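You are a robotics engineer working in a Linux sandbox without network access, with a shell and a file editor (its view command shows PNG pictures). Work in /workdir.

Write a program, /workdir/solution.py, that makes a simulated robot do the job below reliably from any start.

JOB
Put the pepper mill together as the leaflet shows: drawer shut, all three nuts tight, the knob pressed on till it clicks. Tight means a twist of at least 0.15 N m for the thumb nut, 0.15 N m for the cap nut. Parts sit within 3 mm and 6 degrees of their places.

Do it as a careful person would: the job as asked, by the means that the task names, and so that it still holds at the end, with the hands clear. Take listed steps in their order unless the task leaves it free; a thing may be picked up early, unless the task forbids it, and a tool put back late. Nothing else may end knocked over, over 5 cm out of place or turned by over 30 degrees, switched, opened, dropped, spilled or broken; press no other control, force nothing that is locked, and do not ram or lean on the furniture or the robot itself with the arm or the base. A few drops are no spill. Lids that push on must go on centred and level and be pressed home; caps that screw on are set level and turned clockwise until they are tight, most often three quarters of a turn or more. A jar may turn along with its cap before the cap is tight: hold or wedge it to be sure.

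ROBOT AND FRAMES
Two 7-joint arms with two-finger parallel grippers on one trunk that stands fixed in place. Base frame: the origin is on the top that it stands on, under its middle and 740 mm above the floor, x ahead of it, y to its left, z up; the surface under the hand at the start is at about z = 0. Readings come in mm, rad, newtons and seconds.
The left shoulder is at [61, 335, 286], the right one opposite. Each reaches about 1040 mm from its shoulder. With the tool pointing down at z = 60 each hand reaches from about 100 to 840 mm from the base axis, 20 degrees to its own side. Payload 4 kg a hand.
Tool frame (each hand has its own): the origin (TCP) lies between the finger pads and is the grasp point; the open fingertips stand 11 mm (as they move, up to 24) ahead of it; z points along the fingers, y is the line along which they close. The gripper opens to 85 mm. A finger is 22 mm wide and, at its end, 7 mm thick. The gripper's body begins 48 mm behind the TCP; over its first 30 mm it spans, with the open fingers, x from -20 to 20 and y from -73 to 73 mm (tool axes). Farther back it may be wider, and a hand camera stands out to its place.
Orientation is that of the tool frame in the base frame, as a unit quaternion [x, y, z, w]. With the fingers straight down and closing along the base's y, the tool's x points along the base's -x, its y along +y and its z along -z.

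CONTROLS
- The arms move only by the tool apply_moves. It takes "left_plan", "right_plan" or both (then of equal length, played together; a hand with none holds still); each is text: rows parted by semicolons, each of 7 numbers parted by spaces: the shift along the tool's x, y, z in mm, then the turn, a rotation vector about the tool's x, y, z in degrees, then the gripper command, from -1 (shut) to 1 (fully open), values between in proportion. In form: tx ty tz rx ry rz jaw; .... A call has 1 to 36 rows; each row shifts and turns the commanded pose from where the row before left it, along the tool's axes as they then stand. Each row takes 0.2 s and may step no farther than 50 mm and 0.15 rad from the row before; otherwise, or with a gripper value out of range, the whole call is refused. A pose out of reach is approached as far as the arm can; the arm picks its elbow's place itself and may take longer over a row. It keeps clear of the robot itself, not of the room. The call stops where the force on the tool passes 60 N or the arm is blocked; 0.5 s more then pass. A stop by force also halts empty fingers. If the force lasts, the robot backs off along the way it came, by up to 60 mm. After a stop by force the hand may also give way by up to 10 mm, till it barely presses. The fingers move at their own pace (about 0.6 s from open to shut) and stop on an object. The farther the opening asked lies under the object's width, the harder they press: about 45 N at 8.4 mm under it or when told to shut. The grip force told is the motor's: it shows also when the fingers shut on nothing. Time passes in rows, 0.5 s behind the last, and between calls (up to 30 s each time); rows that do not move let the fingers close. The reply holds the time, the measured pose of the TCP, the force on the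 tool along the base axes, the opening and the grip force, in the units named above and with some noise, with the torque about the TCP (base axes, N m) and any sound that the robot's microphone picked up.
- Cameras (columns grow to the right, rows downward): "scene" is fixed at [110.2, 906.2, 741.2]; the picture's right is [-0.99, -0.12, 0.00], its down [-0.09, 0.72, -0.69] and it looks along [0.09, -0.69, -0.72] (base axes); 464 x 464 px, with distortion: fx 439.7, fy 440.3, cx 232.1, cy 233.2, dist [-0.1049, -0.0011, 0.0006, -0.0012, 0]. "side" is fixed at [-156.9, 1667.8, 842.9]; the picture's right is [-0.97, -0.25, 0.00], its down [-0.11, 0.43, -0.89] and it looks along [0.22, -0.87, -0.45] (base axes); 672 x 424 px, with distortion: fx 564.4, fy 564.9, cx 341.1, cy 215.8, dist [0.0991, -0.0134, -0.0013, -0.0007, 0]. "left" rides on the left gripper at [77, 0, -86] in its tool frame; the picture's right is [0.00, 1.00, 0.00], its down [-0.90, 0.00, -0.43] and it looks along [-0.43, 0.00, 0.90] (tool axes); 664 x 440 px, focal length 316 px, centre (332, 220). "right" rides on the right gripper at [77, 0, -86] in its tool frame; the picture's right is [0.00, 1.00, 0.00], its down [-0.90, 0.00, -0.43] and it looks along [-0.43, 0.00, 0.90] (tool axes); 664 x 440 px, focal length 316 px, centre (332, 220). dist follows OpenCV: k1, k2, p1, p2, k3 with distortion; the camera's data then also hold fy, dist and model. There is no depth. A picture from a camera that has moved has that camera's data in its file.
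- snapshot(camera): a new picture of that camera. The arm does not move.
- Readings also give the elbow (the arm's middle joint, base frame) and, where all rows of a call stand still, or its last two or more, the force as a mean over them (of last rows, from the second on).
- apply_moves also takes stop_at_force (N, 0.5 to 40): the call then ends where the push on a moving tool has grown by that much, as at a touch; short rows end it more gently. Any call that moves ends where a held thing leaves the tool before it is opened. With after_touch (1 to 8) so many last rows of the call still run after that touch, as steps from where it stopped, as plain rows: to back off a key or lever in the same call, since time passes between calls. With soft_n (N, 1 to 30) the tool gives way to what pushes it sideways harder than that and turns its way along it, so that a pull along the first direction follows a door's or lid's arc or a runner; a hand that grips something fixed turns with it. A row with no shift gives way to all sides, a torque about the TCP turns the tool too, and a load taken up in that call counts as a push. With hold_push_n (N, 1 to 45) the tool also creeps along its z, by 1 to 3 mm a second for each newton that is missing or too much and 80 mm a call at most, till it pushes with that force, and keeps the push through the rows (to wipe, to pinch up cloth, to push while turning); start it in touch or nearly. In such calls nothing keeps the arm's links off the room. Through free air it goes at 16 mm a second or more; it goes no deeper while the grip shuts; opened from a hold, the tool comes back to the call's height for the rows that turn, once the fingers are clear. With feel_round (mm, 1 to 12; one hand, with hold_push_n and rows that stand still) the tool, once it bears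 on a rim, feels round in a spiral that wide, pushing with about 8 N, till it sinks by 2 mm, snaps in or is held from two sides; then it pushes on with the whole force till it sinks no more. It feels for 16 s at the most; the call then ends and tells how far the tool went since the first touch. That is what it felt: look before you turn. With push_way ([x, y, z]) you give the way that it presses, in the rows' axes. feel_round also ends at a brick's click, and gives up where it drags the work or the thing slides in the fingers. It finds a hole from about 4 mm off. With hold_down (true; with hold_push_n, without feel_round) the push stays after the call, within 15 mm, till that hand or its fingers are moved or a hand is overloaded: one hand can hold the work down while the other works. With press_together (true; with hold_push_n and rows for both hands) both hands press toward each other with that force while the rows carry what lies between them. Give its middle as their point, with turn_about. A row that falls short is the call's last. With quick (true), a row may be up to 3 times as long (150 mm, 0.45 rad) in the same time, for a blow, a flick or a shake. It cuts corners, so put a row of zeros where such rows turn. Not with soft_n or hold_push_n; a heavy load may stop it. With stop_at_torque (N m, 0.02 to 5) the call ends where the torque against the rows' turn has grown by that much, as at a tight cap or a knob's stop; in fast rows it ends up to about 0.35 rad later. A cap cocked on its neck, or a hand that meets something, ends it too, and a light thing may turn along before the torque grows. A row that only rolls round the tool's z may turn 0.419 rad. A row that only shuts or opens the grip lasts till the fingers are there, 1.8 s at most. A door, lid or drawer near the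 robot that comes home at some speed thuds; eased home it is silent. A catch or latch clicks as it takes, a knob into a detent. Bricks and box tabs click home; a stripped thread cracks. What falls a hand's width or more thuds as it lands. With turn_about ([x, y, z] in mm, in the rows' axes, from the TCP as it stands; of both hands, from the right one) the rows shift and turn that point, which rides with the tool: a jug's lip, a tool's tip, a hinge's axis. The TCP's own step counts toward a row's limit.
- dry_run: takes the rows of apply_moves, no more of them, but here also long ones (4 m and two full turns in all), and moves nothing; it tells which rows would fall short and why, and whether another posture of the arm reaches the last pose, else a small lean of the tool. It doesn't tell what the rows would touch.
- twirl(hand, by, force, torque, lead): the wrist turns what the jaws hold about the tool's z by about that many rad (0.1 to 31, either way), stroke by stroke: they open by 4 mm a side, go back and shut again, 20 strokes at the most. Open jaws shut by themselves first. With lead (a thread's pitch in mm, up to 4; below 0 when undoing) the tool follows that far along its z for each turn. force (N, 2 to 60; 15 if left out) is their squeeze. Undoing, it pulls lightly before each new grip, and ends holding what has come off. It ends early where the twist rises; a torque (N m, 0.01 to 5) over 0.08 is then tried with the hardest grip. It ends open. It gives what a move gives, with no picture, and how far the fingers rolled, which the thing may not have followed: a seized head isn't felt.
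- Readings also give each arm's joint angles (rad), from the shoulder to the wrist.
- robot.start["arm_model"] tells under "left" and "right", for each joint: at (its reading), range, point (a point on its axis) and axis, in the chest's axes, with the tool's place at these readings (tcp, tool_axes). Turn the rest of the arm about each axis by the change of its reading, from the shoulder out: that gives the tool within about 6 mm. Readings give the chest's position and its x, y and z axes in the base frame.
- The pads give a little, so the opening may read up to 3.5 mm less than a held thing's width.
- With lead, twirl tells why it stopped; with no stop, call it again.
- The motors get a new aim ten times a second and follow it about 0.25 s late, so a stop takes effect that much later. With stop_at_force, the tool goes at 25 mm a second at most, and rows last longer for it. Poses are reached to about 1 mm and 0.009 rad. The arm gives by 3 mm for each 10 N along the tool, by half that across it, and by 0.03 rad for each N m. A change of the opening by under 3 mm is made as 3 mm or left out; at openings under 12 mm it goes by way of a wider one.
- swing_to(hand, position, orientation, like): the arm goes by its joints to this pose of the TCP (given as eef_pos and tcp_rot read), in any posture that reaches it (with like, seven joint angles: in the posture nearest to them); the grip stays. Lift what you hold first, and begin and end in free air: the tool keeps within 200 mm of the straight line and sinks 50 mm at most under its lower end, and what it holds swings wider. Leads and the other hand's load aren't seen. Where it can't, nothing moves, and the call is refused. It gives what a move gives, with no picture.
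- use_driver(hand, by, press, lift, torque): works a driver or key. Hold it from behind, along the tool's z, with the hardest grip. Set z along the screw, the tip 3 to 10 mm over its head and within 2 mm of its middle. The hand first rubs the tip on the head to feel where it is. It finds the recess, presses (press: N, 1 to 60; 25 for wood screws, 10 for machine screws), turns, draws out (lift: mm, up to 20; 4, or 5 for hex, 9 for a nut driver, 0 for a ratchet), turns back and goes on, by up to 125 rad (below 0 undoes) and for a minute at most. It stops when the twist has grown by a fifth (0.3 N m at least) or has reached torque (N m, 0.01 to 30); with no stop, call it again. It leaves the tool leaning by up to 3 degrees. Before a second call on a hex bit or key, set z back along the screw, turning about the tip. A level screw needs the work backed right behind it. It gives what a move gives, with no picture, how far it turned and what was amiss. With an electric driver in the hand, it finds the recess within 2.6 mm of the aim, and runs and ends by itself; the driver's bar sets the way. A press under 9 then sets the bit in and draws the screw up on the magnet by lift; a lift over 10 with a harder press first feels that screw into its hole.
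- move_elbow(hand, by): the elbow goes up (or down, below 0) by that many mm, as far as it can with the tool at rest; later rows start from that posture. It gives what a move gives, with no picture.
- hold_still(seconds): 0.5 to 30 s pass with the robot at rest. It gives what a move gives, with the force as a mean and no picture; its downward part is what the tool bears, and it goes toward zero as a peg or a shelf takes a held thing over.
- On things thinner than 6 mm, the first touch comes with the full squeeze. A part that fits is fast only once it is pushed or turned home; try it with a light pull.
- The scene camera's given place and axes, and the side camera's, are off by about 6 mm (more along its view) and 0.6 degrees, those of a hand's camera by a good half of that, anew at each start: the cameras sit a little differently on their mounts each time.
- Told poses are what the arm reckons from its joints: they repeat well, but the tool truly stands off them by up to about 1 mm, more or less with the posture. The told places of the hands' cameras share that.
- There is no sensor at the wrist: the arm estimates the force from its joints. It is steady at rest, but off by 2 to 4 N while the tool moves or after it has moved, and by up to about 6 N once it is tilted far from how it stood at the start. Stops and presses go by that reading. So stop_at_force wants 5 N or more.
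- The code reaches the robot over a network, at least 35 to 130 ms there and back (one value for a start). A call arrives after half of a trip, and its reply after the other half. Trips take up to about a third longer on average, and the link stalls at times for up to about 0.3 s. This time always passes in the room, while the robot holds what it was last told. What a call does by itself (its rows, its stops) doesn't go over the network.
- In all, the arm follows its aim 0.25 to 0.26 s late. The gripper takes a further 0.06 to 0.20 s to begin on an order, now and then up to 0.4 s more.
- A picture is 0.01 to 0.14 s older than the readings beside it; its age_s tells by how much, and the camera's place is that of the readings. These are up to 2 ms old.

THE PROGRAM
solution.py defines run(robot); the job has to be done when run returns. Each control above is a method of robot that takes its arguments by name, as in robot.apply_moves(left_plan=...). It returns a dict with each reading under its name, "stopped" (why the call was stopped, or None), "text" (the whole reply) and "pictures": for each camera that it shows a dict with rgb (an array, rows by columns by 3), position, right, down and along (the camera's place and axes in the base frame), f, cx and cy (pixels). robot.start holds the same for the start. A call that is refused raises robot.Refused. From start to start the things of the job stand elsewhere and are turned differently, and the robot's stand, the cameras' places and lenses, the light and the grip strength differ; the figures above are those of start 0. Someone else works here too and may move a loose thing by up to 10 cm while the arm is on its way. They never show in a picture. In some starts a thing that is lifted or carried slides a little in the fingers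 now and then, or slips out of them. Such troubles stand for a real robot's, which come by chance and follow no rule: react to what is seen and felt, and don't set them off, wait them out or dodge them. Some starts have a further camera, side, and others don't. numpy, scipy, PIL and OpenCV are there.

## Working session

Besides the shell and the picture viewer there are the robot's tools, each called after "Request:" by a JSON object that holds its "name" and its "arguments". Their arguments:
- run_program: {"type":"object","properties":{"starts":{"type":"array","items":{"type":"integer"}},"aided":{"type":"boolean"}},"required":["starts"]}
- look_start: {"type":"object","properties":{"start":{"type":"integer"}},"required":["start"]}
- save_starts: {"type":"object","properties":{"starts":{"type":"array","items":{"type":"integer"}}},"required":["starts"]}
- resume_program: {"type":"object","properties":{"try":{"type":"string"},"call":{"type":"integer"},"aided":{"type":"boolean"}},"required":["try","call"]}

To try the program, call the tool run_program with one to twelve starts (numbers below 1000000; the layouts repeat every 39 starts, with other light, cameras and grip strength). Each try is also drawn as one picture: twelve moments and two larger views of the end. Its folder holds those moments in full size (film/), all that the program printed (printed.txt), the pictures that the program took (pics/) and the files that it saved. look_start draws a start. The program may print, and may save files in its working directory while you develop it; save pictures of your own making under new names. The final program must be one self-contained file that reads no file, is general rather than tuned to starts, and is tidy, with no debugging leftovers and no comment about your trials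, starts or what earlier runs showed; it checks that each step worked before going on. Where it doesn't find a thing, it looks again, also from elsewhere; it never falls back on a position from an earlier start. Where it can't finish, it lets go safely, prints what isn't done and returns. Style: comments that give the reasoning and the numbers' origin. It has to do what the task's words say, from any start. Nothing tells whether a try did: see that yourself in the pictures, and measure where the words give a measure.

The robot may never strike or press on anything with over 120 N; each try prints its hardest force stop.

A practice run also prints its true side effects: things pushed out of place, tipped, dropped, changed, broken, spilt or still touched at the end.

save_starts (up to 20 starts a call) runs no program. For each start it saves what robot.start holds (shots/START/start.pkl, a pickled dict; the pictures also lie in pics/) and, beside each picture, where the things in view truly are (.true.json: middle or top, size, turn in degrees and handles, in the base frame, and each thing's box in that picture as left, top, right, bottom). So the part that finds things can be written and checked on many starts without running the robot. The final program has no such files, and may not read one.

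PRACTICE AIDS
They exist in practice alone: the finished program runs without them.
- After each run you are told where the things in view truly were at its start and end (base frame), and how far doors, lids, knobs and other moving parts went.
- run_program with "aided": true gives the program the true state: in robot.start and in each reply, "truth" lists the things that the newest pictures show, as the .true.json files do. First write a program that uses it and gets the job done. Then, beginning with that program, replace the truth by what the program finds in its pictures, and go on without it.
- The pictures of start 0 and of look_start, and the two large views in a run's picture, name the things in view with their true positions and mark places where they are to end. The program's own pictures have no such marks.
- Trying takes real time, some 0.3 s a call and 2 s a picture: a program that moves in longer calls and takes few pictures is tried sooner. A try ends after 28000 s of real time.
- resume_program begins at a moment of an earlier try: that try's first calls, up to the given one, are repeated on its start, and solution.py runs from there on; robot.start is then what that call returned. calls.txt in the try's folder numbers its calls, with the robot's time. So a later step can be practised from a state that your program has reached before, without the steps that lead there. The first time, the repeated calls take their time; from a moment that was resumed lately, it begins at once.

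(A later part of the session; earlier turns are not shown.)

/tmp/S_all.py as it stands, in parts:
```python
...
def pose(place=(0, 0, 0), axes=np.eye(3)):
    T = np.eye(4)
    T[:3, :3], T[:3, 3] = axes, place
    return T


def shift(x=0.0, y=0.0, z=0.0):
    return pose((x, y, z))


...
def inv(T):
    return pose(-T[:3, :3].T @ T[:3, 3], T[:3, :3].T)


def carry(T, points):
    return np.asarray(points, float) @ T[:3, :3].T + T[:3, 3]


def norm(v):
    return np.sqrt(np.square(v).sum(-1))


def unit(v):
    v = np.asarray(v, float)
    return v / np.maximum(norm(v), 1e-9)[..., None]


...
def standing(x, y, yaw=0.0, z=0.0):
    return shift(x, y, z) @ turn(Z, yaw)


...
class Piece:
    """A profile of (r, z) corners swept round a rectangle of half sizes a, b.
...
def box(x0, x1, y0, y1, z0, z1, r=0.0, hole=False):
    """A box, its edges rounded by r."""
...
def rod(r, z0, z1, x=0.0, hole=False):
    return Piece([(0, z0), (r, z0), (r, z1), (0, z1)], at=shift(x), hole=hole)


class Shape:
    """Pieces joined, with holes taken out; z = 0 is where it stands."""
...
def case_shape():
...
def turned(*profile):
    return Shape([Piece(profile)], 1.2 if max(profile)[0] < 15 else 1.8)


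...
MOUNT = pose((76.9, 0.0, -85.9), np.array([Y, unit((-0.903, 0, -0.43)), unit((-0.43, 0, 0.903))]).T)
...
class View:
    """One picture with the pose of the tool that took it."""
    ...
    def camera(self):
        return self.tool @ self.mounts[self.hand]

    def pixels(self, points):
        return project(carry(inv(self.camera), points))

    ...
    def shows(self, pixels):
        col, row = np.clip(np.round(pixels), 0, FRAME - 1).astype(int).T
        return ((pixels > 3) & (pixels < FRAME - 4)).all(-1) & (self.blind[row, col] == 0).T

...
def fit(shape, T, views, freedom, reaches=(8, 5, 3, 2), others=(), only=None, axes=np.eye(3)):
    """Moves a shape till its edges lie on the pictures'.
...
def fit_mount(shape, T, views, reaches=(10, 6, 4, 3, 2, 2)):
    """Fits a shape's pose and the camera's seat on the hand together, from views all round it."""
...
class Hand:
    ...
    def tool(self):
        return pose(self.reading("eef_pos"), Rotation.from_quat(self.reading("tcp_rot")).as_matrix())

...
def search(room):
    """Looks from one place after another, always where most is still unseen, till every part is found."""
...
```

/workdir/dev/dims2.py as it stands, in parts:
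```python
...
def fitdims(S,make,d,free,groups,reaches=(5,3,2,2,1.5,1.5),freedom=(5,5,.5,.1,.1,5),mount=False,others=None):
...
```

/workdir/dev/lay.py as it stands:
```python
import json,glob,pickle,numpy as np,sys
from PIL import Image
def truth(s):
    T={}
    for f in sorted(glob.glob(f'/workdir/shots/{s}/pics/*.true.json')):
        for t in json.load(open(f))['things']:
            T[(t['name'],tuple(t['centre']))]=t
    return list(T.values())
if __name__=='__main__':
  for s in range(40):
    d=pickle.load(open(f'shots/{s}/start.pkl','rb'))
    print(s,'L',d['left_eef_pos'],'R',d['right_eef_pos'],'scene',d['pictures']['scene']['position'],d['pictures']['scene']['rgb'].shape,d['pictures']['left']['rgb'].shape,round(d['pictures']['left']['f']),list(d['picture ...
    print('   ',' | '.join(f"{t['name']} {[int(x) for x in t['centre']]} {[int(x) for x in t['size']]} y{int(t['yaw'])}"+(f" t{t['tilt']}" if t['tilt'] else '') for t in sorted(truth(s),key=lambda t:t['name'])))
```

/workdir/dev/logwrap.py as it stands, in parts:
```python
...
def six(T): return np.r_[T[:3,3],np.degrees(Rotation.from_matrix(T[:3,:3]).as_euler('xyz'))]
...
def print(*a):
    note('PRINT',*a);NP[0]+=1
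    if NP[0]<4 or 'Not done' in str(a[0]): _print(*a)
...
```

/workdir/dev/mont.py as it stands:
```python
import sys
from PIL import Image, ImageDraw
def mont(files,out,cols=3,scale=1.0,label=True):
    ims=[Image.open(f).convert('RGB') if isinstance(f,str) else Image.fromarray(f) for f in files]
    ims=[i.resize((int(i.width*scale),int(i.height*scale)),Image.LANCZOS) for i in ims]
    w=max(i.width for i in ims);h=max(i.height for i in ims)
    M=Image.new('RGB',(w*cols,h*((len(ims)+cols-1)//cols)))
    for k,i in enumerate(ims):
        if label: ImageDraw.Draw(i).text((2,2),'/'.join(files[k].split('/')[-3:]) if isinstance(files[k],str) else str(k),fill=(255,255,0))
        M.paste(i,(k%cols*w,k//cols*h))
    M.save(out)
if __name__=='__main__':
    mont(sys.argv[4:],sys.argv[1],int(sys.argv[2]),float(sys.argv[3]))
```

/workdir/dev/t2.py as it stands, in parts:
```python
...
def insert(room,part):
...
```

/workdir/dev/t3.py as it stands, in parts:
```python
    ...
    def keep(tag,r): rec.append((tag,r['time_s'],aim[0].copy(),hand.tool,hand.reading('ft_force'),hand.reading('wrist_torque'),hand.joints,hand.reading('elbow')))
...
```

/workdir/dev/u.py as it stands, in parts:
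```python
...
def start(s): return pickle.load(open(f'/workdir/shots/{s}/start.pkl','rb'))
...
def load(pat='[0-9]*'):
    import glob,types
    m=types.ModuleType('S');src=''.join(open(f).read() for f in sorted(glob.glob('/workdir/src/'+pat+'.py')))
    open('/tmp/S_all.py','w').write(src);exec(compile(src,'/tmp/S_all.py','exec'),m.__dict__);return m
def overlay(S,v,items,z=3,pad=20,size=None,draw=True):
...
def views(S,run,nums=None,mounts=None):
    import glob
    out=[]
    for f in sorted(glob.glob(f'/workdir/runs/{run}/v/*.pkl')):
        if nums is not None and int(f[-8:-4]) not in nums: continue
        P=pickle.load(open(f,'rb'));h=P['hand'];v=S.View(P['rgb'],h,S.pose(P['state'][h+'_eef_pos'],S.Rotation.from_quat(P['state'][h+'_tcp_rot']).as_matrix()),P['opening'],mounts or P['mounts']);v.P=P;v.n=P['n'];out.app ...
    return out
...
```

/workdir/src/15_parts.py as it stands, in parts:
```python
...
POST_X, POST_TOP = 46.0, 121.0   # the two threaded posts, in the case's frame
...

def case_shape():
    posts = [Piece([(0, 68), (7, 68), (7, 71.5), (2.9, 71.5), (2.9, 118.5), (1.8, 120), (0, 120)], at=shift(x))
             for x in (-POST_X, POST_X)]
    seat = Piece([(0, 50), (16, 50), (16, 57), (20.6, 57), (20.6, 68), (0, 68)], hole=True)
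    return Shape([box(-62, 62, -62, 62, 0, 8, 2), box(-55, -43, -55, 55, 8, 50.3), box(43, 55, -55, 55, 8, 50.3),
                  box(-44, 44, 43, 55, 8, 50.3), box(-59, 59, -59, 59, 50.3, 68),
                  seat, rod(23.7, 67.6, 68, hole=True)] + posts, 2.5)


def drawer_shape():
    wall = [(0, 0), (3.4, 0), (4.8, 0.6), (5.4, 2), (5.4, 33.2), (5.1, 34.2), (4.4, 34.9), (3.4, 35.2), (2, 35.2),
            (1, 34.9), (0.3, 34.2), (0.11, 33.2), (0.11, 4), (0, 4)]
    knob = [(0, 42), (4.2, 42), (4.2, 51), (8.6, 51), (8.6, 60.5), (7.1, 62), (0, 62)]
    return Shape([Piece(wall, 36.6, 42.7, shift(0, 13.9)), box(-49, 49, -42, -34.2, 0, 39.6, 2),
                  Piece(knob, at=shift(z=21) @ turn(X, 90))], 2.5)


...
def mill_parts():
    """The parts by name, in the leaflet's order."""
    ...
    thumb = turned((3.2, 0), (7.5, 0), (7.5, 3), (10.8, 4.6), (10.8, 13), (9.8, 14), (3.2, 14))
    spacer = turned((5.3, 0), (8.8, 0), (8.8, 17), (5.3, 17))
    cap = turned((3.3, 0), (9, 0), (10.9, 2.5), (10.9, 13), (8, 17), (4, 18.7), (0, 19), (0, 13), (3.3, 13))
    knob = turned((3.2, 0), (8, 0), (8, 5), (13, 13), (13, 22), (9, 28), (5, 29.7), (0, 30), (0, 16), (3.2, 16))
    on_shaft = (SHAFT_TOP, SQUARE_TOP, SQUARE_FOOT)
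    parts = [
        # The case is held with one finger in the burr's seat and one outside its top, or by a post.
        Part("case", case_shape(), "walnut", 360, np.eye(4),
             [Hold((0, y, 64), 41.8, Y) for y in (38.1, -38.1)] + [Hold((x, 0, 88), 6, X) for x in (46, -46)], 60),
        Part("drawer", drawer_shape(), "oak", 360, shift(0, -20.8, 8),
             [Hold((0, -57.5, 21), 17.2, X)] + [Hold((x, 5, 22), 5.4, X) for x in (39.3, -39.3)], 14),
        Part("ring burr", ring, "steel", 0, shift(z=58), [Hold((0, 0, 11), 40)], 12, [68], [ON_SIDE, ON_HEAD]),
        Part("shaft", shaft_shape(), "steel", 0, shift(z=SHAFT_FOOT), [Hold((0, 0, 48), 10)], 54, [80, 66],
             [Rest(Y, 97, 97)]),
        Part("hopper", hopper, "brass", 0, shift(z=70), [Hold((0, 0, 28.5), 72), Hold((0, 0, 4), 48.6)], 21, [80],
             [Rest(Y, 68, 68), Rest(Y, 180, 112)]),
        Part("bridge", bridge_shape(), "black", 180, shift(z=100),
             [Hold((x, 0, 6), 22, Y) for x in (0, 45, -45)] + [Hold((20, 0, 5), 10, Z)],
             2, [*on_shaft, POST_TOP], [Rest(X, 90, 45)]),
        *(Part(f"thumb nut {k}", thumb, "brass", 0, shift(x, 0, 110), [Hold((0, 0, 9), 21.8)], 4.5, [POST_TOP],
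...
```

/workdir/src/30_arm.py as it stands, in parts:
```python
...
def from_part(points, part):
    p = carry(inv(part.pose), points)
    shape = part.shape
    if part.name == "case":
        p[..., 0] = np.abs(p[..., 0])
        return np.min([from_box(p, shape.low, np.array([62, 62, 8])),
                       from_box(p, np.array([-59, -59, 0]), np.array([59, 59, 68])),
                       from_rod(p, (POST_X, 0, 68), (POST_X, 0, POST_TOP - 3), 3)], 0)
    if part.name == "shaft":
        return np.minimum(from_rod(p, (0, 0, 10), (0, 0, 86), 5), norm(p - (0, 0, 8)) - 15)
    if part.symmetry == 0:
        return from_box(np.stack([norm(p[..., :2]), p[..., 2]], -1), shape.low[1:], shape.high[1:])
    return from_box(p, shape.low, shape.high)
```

```bash
cd /workdir; cat dev/dims2.py; grep -h "# calib" runs/009*/log.txt | cut -c1-150; python - <<'E'
import sys; sys.path.insert(0,'dev')
from u import *
for t in truth(0): print(t['name'],t.get('size'),t['foot_top_z'],t.get('handles'))
E
```

```text
from u import *
from scipy.spatial import cKDTree
def fitdims(S,make,d,free,groups,reaches=(5,3,2,2,1.5,1.5),freedom=(5,5,.5,.1,.1,5),mount=False,others=None):
    nf=len(free);first=[g[0].copy() for g in groups]
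    for reach in reaches:
        sh=make(**d);shs=[make(**{**d,k:d[k]+.1}) for k in free];M=[];W=[];J=[]
        f=lambda p,a:np.c_[p,3*np.abs(a)];trees=[cKDTree(f(s2.samples[:,0],s2.samples[:,1])) for s2 in shs]
        for gi,g in enumerate(groups):
            for v in g[1]:
                o=S.Outline(sh,g[0],v,g[2] if len(g)>2 else ())
                if len(o.points)<5: continue
                m,w,sl,sm=o.match(g[0],reach);cols=[]
                for s2,t in zip(shs,trees):
                    dp=s2.samples[t.query(f(o.points,o.along))[1],0]-o.points;dp-=o.along*(dp*o.along).sum(1)[:,None];dp[S.norm(dp)>.3]=0
                    cols.append((dp*sl[:,:3]).sum(1)/.1)
                P=np.zeros((len(m),12*len(groups)));P[:,12*gi:12*gi+6]=sl;P[:,12*gi+6:12*gi+12]=sm*mount
                M.append(m);W.append(w);J.append(np.c_[np.array(cols).T,P])
        M,W,J=map(np.concatenate,(M,W,J));st=np.zeros(J.shape[1]);fr=np.array(freedom)
        s1=np.r_[1/np.r_[fr[:3],np.radians(fr[3:])]**2,1/np.square([4,4,4,.007,.007,.007])]
        stiff=np.r_[np.ones(nf),np.tile(s1*10,len(groups))]
        gone=np.concatenate([np.zeros(nf)]+[np.r_[S.step_of(S.inv(a)@g[0]),mount*S.step_of(S.inv(S.MOUNT)@g[1][0].mounts[g[1][0].hand])] for a,g in zip(first,groups)])
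        for sc_ in(reach,reach/2,reach/4):
            w=W/(1+((M-J@st)/sc_)**2);st=np.linalg.solve(J.T*w@J+np.diag(stiff),J.T@(w*M)-stiff*gone)
        for k,x in zip(free,st): d[k]+=x
        for gi,g in enumerate(groups):
            x=st[nf+12*gi:][:12];g[0]=g[0]@S.nudge(x[:6]);v=g[1][0]
            if mount: v.mounts[v.hand]=v.mounts[v.hand]@S.nudge(x[6:])
    print({k:round(float(x),2) for k,x in d.items()},'share',np.mean(W*(abs(M)<1)).round(3),'mad',np.median(abs(M[W>.5])).round(3))
    return make(**d)
   # calib [1.32, -2.58, 8.81, -0.2, -0.15, -0.07] [359.86, 180.53, 0.0, -0.03, -0.04, -0.67] [0.93, 0.93, 0.9, 0.9]
   # calib [2.64, -0.72, -0.65, -0.49, 0.15, -0.0] [359.67, 180.58, 0.0, -0.09, 0.01, -0.57] [0.93, 0.91, 0.91, 0.87]
   # calib [1.14, -0.63, -6.8, 0.31, 0.2, -0.06] [335.09, -91.77, -0.0, 0.07, 0.06, 176.74] [0.95, 0.94, 0.92, 0.92]
   # calib [-1.54, -0.56, 1.97, -0.26, 0.39, 0.17] [335.39, -90.69, -0.0, 0.09, 0.03, 176.59] [0.83, 0.91, 0.88, 0.89]
   # calib [1.0, -3.97, 7.55, 0.01, -0.11, -0.15] [329.17, -151.75, 0.0, 0.01, -0.03, -40.64] [0.93, 0.9, 0.9, 0.91]
   # calib [1.49, 1.35, 2.28, -0.08, -0.22, -0.18] [328.98, -151.96, 0.0, -0.02, 0.03, -41.09] [0.86, 0.91, 0.88, 0.91]
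   # calib [3.43, -3.17, 1.78, -0.4, -0.22, -0.2] [388.27, 241.41, 0.0, -0.0, 0.06, -52.0] [0.89, 0.9, 0.91, 0.85]
   # calib [1.39, 0.4, -1.68, 0.13, 0.02, -0.04] [387.81, 241.19, 0.0, 0.0, 0.05, -52.59] [0.85, 0.85, 0.89, 0.89]
   # calib [-1.73, -3.4, 7.68, 0.14, 0.23, 0.23] [252.28, 107.72, 0.0, 0.01, -0.03, 134.96] [0.9, 0.83, 0.85, 0.86]
   # calib [3.77, 0.69, 2.26, 0.31, 0.04, 0.02] [252.58, 107.73, 0.0, 0.04, -0.07, 135.37] [0.87, 0.87, 0.87, 0.87]
   # calib [-1.92, 1.48, 4.99, 0.46, -0.13, -0.01] [211.81, -27.86, 0.0, -0.04, 0.02, -3.81] [0.9, 0.9, 0.91, 0.89]
   # calib [-1.01, -1.47, -3.75, -0.04, -0.03, 0.06] [211.9, -27.69, 0.0, -0.04, 0.03, -3.44] [0.94, 0.93, 0.9, 0.88]
   # calib [0.54, -2.09, -2.18, -0.46, 0.35, 0.11] [351.66, -205.89, 0.0, 0.0, -0.01, 16.54] [0.9, 0.91, 0.9, 0.89]
   # calib [0.68, -2.58, 3.79, -0.03, -0.25, -0.13] [352.07, -205.42, 0.0, -0.03, 0.01, 16.6] [0.9, 0.93, 0.89, 0.92]
   # calib [4.92, -7.85, 6.9, -0.39, -0.23, -0.22] [324.49, 171.8, 0.0, 0.03, 0.02, -40.96] [0.87, 0.81, 0.82, 0.86]
   # calib [-0.73, -2.25, 4.65, 0.04, 0.25, 0.17] [323.53, 172.24, 0.0, -0.01, 0.03, -41.08] [0.88, 0.91, 0.89, 0.93]
mill case [124.0, 124.0, 121.0] [0.0, 121.0] None
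mill drawer [98.0, 124.0, 40.0] [0.0, 40.0] None
ring burr [40.0, 40.0, 22.0] [0.0, 22.0] None
burr shaft [27.0, 27.0, 91.0] [0.0, 91.0] None
hopper [72.0, 72.0, 30.0] [0.0, 30.0] None
bridge bar [114.0, 22.0, 10.0] [0.0, 10.0] None
spacer sleeve [18.0, 18.0, 17.0] [0.0, 17.0] None
crank [89.0, 22.0, 24.0] [0.0, 24.0] None
thumb nut [22.0, 22.0, 14.0] [0.0, 14.0] None
thumb nut [22.0, 22.0, 14.0] [0.0, 14.0] None
cap nut [22.0, 22.0, 19.0] [0.0, 19.0] None
wooden knob [26.0, 26.0, 30.0] [0.0, 30.0] None
leaflet [420.0, 193.0, 265.0] [0.0, 265.0] None
```

```bash
cd /workdir; cat > dev/d11.py <<'E'
from dims2 import *
S=load();Piece,box,rod,shift,Shape=S.Piece,S.box,S.rod,S.shift,S.Shape
def make(top,half,under,base,bh,col,cr,ptop,sr,sz,ir,orr,oz,wall,inw,px):
    posts = [Piece([(0, top), (cr, top), (cr, col), (2.9, col), (2.9, ptop-1.5), (1.8, ptop), (0, ptop)], at=shift(x)) for x in (-px, px)]
    seat = Piece([(0, under-.3), (ir, under-.3), (ir, sz), (sr, sz), (sr, top), (0, top)], hole=True)
    return Shape([box(-bh, bh, -bh, bh, 0, base, 2), box(-wall, -inw, -wall, wall, base, under), box(inw, wall, -wall, wall, base, under),
                  box(-44, 44, 43, wall, base, under), box(-half, half, -half, half, under, top), seat, rod(orr, top-.4, top, hole=True)] + posts, 2.5)
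G=[]
for s in (0,1,12,19,27,31,4,8):
    V=[v for v in views(S,f'009_start{s}',range(30,130)) if 'calibrate' in v.P['stack']]
    for h in S.HANDS:
        W=[v for v in V if v.hand==h][:4]
        if len(W)<4: continue
        m={h:S.MOUNT.copy()}
        for v in W: v.mounts=m
        T,sh=S.fit_mount(S.case_shape(),W[0].P['parts']['case'][0],W,(16,10,6,4,3,2));m[h]=S.shift(z=-2)@m[h];G.append([T,W])
d=dict(top=70,half=59,under=52.3,base=10,bh=62,col=73.5,cr=7,ptop=121,sr=20.6,sz=58,ir=16,orr=23.7,oz=0,wall=55,inw=43,px=46)
sh=fitdims(S,make,d,'half under col cr sr sz ir orr wall inw ptop px'.split(),G,(3,2,1.5,1.5),(5,5,.05,.05,.05,5),True)
print(np.mean([six(S.inv(S.MOUNT)@g[1][0].mounts[g[1][0].hand]) for g in G],0))
mont([overlay(S,v,[(sh,G[6][0])],size=640) for v in G[6][1]],'/workdir/pics/a.png',2)
sh=fitdims(S,make,d,'top base bh half under col cr sr sz ir orr wall inw ptop px'.split(),G,(2,1.5,1.5),(5,5,.05,.05,.05,5),True)
print(np.mean([six(S.inv(S.MOUNT)@g[1][0].mounts[g[1][0].hand]) for g in G],0))
E
cd dev; time python d11.py
```

```text
{'top': 70.0, 'half': 59.06, 'under': 53.11, 'base': 10.0, 'bh': 62.0, 'col': 73.38, 'cr': 6.88, 'ptop': 121.19, 'sr': 20.88, 'sz': 57.73, 'ir': 15.88, 'orr': 23.66, 'oz': 0.0, 'wall': 55.31, 'inw': 44.78, 'px': 46.15} share 0.909 mad 0.268
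[ 0.96 -1.03  0.37 -0.1   0.02 -0.01]
{'top': 69.9, 'half': 58.93, 'under': 53.51, 'base': 10.39, 'bh': 61.84, 'col': 73.17, 'cr': 6.86, 'ptop': 121.05, 'sr': 20.92, 'sz': 57.49, 'ir': 15.85, 'orr': 23.61, 'oz': 0.0, 'wall': 55.22, 'inw': 46.6, 'px': 46.04} share 0.908 mad 0.273
[ 0.96 -1.08  0.95 -0.09  0.02 -0.01]
real	0m30.513s
user	0m31.749s
sys	0m1.527s
```

View /workdir/pics/a.png

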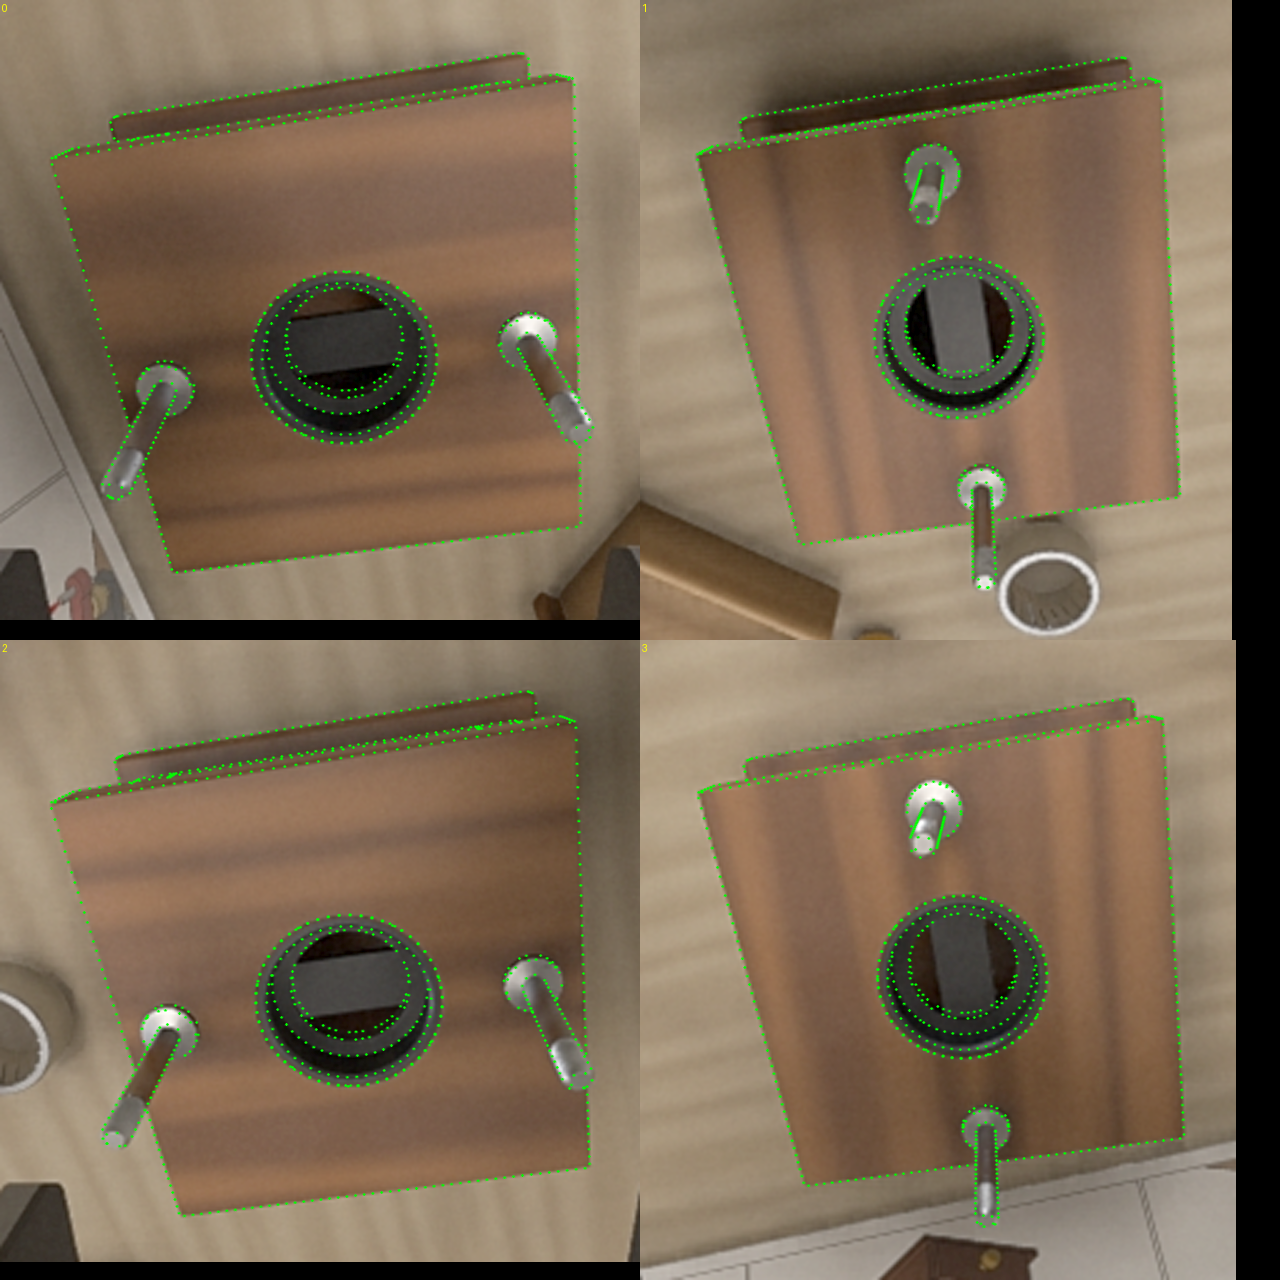

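```bash
cd /workdir; cat > dev/d12.py <<'E'
exec(open('/workdir/dev/d11.py').read().split('G=[]')[0])
d=dict(top=70,half=59,under=53.3,base=10,bh=62,col=73.2,cr=6.9,ptop=121,sr=20.9,sz=57.7,ir=15.9,orr=23.7,oz=0,wall=55,inw=44,px=46)
sh=make(**d);G=[];MT={}
for s in (0,1,12,19,27,31,4,8):
    A=views(S,f'009_start{s}',range(1,130));V=[v for v in A if 'calibrate' in v.P['stack']];m={h:S.MOUNT.copy() for h in S.HANDS};MT[f'009_start{s}']=m
    for v in A: v.mounts=m
    for h in S.HANDS:
        W=[v for v in V if v.hand==h][:4]
        if len(W)==4: S.fit_mount(sh,W[0].P['parts']['case'][0],W,(16,10,6,4,3,2,2))
        else: print('no',s,h)
    for v in A:
        t=[t for t in v.P['truth'] if t['name']=='mill case']
        if not t or v.P['loads']: continue
        T=S.standing(*t[0]['centre'][:2],t[0]['yaw']);e=S.carry(S.inv(T),v.camera[:3,3])
        if e[1]<-62-.35*e[2] and S.norm(e)<430 and v.shows(v.pixels(S.carry(T,[(-55,-55,30),(55,-55,30)]))).all():
            T,q=S.fit(sh,T,[v],(3,3,0,0,0,2));
            if q>.7: G.append([T,[v],(),S.norm(e)])
pickle.dump(MT,open('/workdir/dev/mounts.pkl','wb'));print(len(G))
sh=fitdims(S,make,d,'under wall inw base'.split(),G,(3,2,1.5,1.5),(5,5,.05,.05,.05,5))
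G.sort(key=lambda g:g[3])
mont([overlay(S,g[1][0],[(sh,g[0])],size=500,draw=k) for k in (0,1) for g in G[:6:2]],'/workdir/pics/a.png',3)
E
cd dev; time python d12.py
```

```text
0Traceback (most recent call last):
  File "/workdir/dev/d12.py", line 19, in <module>
    sh=fitdims(S,make,d,'under wall inw base'.split(),G,(3,2,1.5,1.5),(5,5,.05,.05,.05,5))
  File "/workdir/dev/dims2.py", line 18, in fitdims
    M,W,J=map(np.concatenate,(M,W,J));st=np.zeros(J.shape[1]);fr=np.array(freedom)
    ^^^^^
ValueError: need at least one array to concatenate

real	0m12.141s
user	0m12.012s
sys	0m0.287s
```

View /workdir/pics/a.png

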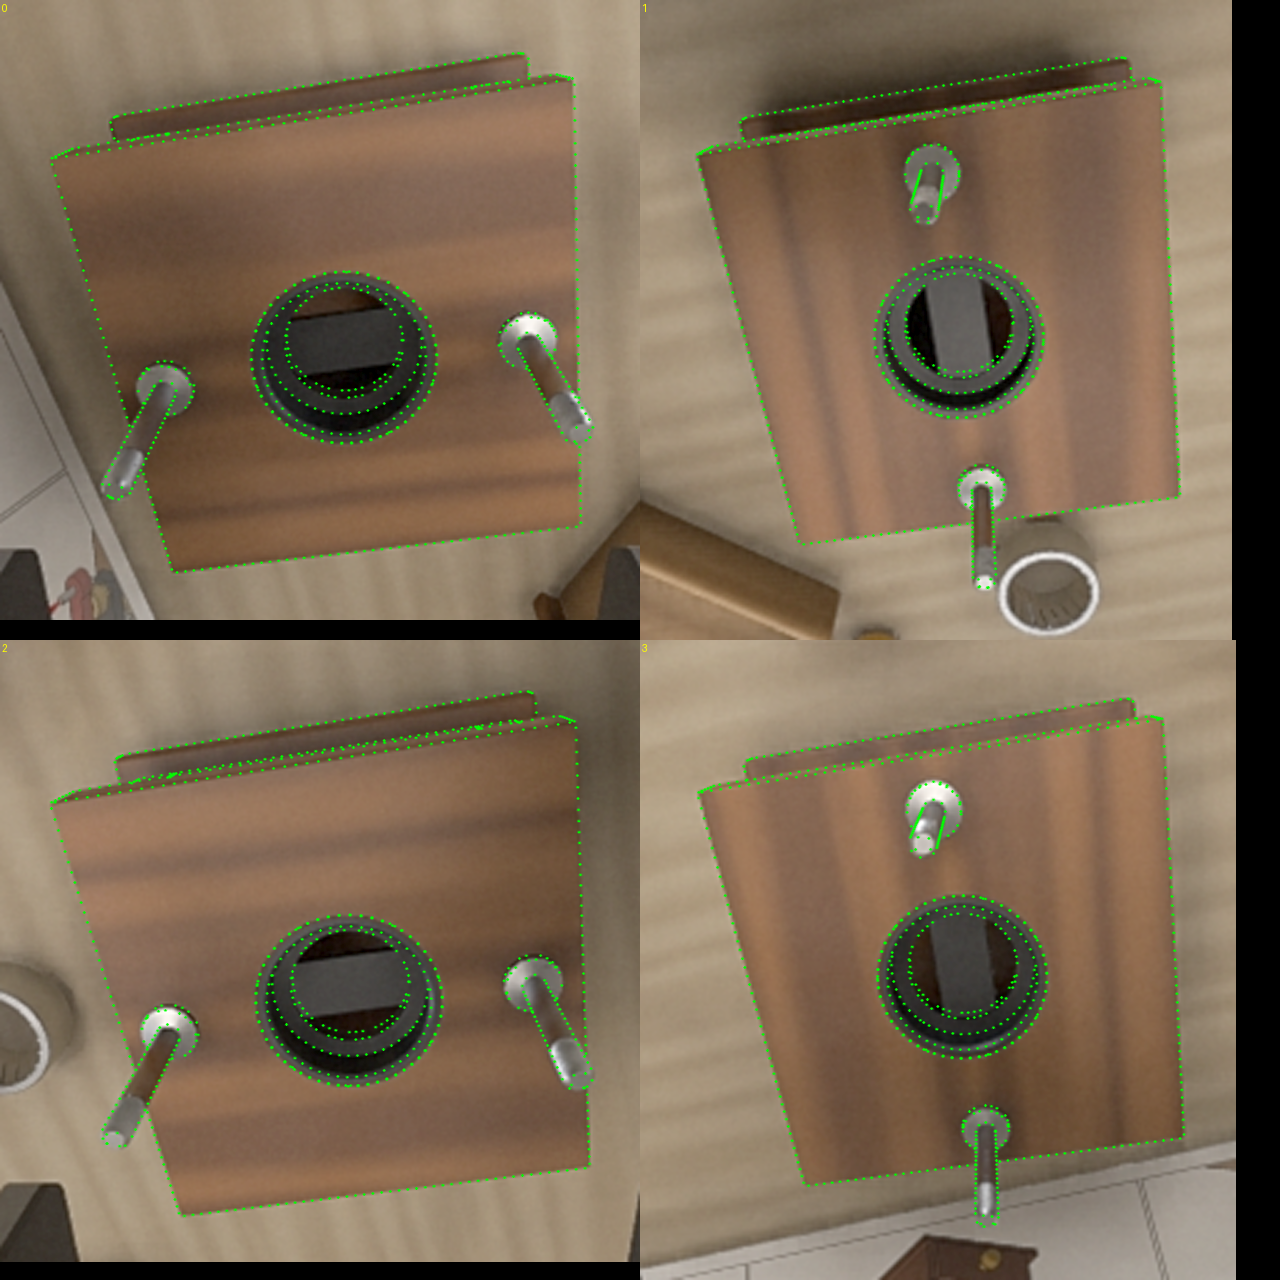

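```bash
cd /workdir/dev; sed -i "s/range(1,130));V=/range(1,300));V=/; s/if not t or v.P\['loads'\]: continue/if not t or v.P['parts']['drawer'][2] is not None: continue/; s/e\[1\]<-62-.35\*e\[2\] and S.norm(e)<430/e[1]<-62-.25*e[2] and S.norm(e)<520/; s/if q>.7/if q>.55/" d12.py; time python d12.py
```

```text
6
{'top': 70.0, 'half': 59.0, 'under': 51.98, 'base': 9.93, 'bh': 62.0, 'col': 73.2, 'cr': 6.9, 'ptop': 121.0, 'sr': 20.9, 'sz': 57.7, 'ir': 15.9, 'orr': 23.7, 'oz': 0.0, 'wall': 54.81, 'inw': 42.74, 'px': 46.0} share 0.756 mad 0.359
real	0m17.581s
user	0m17.114s
sys	0m0.985s
```

View /workdir/pics/a.png

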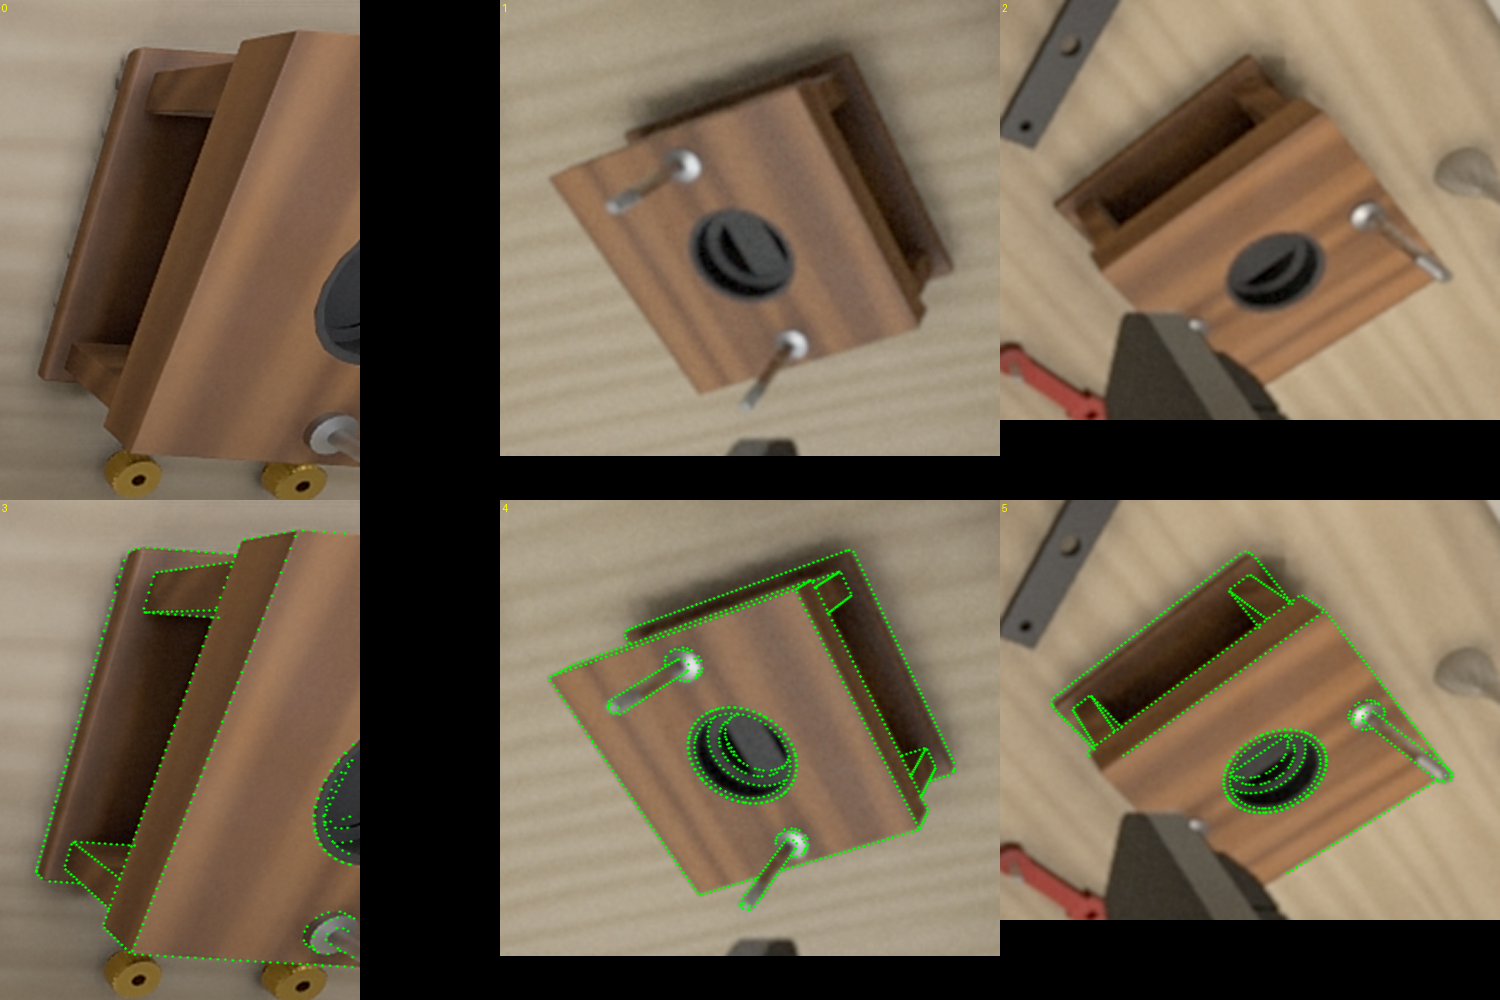

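```bash
cd /workdir; python - <<'E'
import re
def sub(f,a,b):
    s=open(f).read();assert a in s,(f,a);open(f,'w').write(s.replace(a,b))
f='src/15_parts.py';s=open(f).read();i=s.index('def case_shape');j=s.index('def drawer_shape')
s=s[:i]+'''def case_shape():
    posts = [Piece([(0, 70), (6.9, 70), (6.9, 73.2), (2.9, 73.2), (2.9, 119.5), (1.8, POST_TOP), (0, POST_TOP)],
                   at=shift(x)) for x in (-POST_X, POST_X)]
    seat = Piece([(0, 51.7), (15.9, 51.7), (15.9, 57.8), (20.9, 57.8), (20.9, 70), (0, 70)], hole=True)
    return Shape([box(-62, 62, -62, 62, 0, 10, 2), box(-55, -43, -55, 55, 10, 52), box(43, 55, -55, 55, 10, 52),
                  box(-44, 44, 43, 55, 10, 52), box(-59, 59, -59, 59, 52, 70),
                  seat, rod(23.7, 69.6, 70, hole=True)] + posts, 2.5)


'''+s[j:];open(f,'w').write(s)
sub(f,'shift(0, -20.8, 8)','shift(0, -20.8, 10)');sub(f,'12, [68]','12, [70]');sub(f,'(0, y, 64)','(0, y, 65)')
sub('src/30_arm.py','[62, 62, 8]','[62, 62, 10]');sub('src/30_arm.py','[59, 59, 68]','[59, 59, 70]');sub('src/30_arm.py','(POST_X, 0, 68)','(POST_X, 0, 70)')
E
cat >> dev/u.py <<'E'
NM={'case':'mill case','drawer':'mill drawer','shaft':'burr shaft','bridge':'bridge bar','spacer':'spacer sleeve','knob':'wooden knob'}
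def tname(p): return NM.get(p.name,p.name.rstrip(' 12'))
def tpose(S,t,p): return S.standing(*t['centre'][:2],t['yaw'],t['foot_top_z'][0])@S.shift(*-p.shape.middle[:2])
def sub(f,a,b):
    f='/workdir/'+f;s=open(f).read();assert a in s,(f,a);open(f,'w').write(s.replace(a,b))
def redef(f,name,text):
    import re
    f='/workdir/'+f;s=open(f).read();m=re.search(r'^def '+name+r'\(.*?(?=^\S|\Z)',s[0:],re.S|re.M);i=m.start()
    j=re.search(r'\n\n\n\S|\Z',s[i:]).start()+i;open(f,'w').write(s[:i]+text.strip('\n')+(s[j:] or '\n'))
def v9(S,s,keep=None):
    import glob
    run=s if isinstance(s,str) else f'009_start{s}';m=pickle.load(open('/workdir/dev/mounts.pkl','rb')).get(run);out=[]
    for f in sorted(glob.glob(f'/workdir/runs/{run}/v/*.pkl')):
        P=pickle.load(open(f,'rb'))
        if keep and not keep(P): continue
        h=P['hand'];v=S.View(P['rgb'],h,S.pose(P['state'][h+'_eef_pos'],S.Rotation.from_quat(P['state'][h+'_tcp_rot']).as_matrix()),P['opening'],m or P['mounts']);v.P=P;v.n=P['n'];v.s=s;out.append(v)
    return out
E
cat > dev/d13.py <<'E'
from dims2 import *
S=load();parts=S.mill_parts();ims=[]
V=[v for s in (0,27,19,1) for v in v9(S,s,lambda P:'take' in P['stack'] or P['loads'])]
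for nm in sys.argv[1:]:
    p=parts[nm];k=0
    for v in V:
        if v.P['target']!=nm or v.s not in(0,27): continue
        if v.P['loads']: T=v.tool@list(v.P['loads'].values())[0][1];T,q=S.fit(p.shape,T,[v],(2,1,.2,.3,.3,.3),axes=v.tool[:3,:3])
        else: T,q=S.fit(p.shape,v.P['parts'][nm][0],[v],(3,3,0,0,0,0))
        k+=1
        if k%4 in(2,3): ims.append(overlay(S,v,[(p.shape,T)],size=380,pad=8));print(nm,v.s,v.n,round(q,2))
mont(ims,'/workdir/pics/a.png',4)
E
cd dev; python d13.py "cap nut" knob
```

```text
cap nut 0 472 0.96
cap nut 0 480 0.95
cap nut 27 556 0.79
cap nut 27 564 0.97
knob 0 790 0.86
knob 27 644 0.96
knob 27 658 0.53
```

View /workdir/pics/a.png

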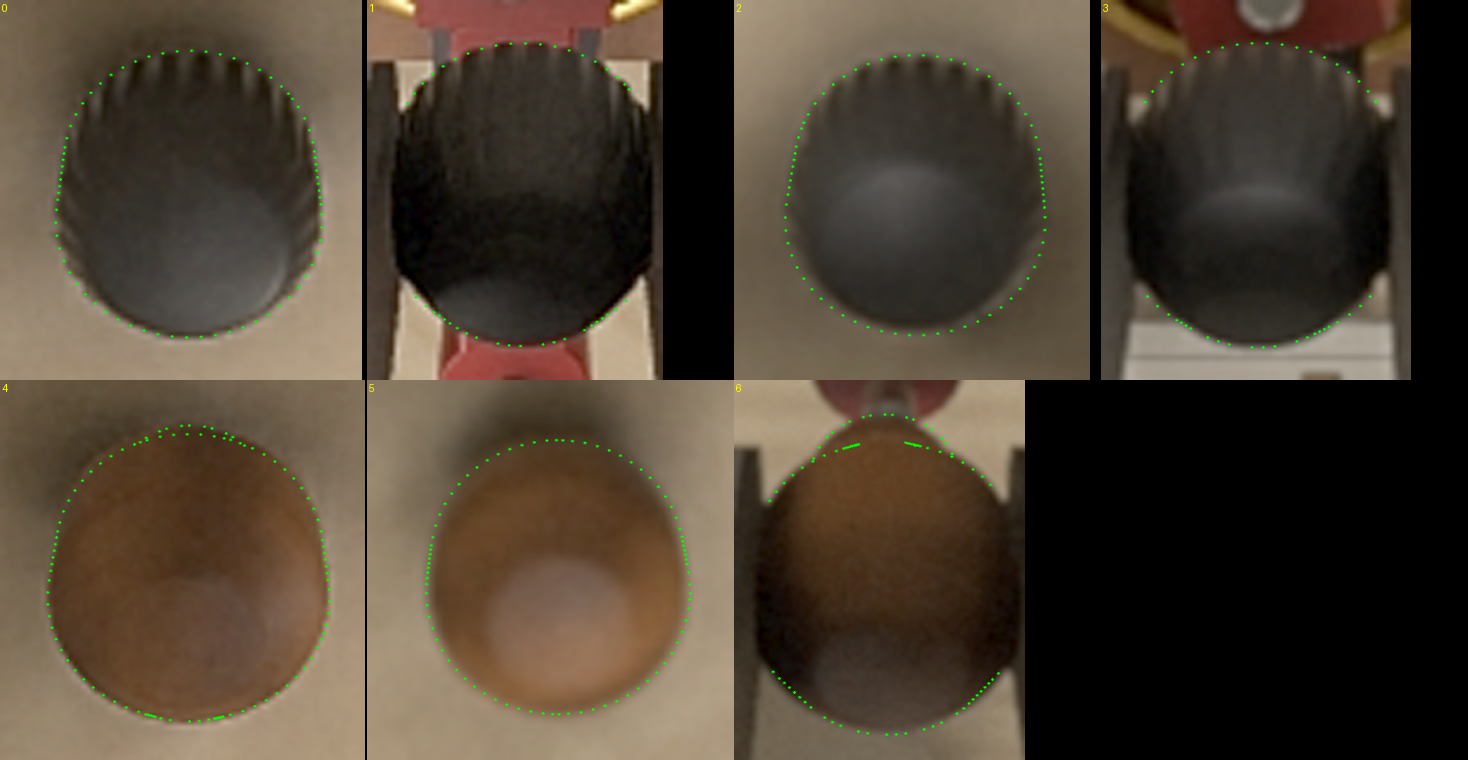

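```bash
cd /workdir; cat > dev/d14.py <<'E'
from dims2 import *
S=load();parts=S.mill_parts();ims=[]
def groups(nm,far=230):
    p=parts[nm];G=[]
    def keep(P):
        return any(t['name']==tname(p) and t['tilt']<3 and np.linalg.norm(np.array(t['centre'])-P['position'])<far for t in P['truth'])
    for s in (0,27,19,1,4,8,12):
      for v in v9(S,s,keep):
        t=min((t for t in v.P['truth'] if t['name']==tname(p)),key=lambda t:S.norm(t['centre']-v.camera[:3,3]))
        if t['foot_top_z'][0]>1:
            L=[l for l in v.P['loads'].values() if l[0]==nm]
            if not L: continue
            T=v.tool@L[0][1]
        else: T=tpose(S,t,p)
        if not v.shows(v.pixels(S.carry(T,p.shape.middle)[None]))[0]: continue
        T,q=S.fit(p.shape,T,[v],(2,2,0,0,0,0),(4,2))
        if q>.45: G.append([T,[v]])
    return G
def knob(r0,z1,r2,z3,z4,r5,z5,r6,R): return S.turned((3.2,0),(r0,0),(r0,z1),(r2,12),(R,z3),(R,z4),(r5,z5),(r6,30),(0,30),(0,16),(3.2,16))
G=groups('knob');print(len(G))
sh=fitdims(S,knob,dict(r0=7,z1=3,r2=11.5,z3=16,z4=21,r5=11,z5=26,r6=7,R=12.9),'r0 z1 r2 z3 z4 r5 r6'.split(),G,freedom=(5,5,.05,.05,.05,.05))
G.sort(key=lambda g:S.unit(g[1][0].camera[:3,3]-g[0][:3,3])[2]);ims+=[overlay(S,g[1][0],[(sh,g[0])],size=300,pad=8) for g in G[:9:3]+[g for g in G if g[0][2,3]>5][:2]]
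def cap(r0,z1,z2,r3,z3,r4,R): return S.turned((3.3,0),(r0,0),(R,z1),(R,z2),(r3,z3),(r4,18.7),(0,19),(0,13),(3.3,13))
G=groups('cap nut');print(len(G))
sh=fitdims(S,cap,dict(r0=9,z1=2.5,z2=13,r3=8,z3=17,r4=4,R=10.9),'r0 z1 z2 r3 r4 R'.split(),G,freedom=(5,5,.05,.05,.05,.05))
G.sort(key=lambda g:S.unit(g[1][0].camera[:3,3]-g[0][:3,3])[2]);ims+=[overlay(S,g[1][0],[(sh,g[0])],size=300,pad=8) for g in G[:9:3]+[g for g in G if g[0][2,3]>5][:2]]
mont(ims,'/workdir/pics/a.png',5)
E
cd dev; python d14.py
```

```text
63
{'r0': 7.5, 'z1': 1.98, 'r2': 12.77, 'z3': 14.24, 'z4': 22.85, 'r5': 10.97, 'z5': 26.0, 'r6': 6.49, 'R': 12.9} share 0.945 mad 0.199
39
{'r0': 8.06, 'z1': 2.76, 'z2': 12.49, 'r3': 8.36, 'z3': 17.0, 'r4': 4.0, 'R': 10.72} share 0.952 mad 0.191
```

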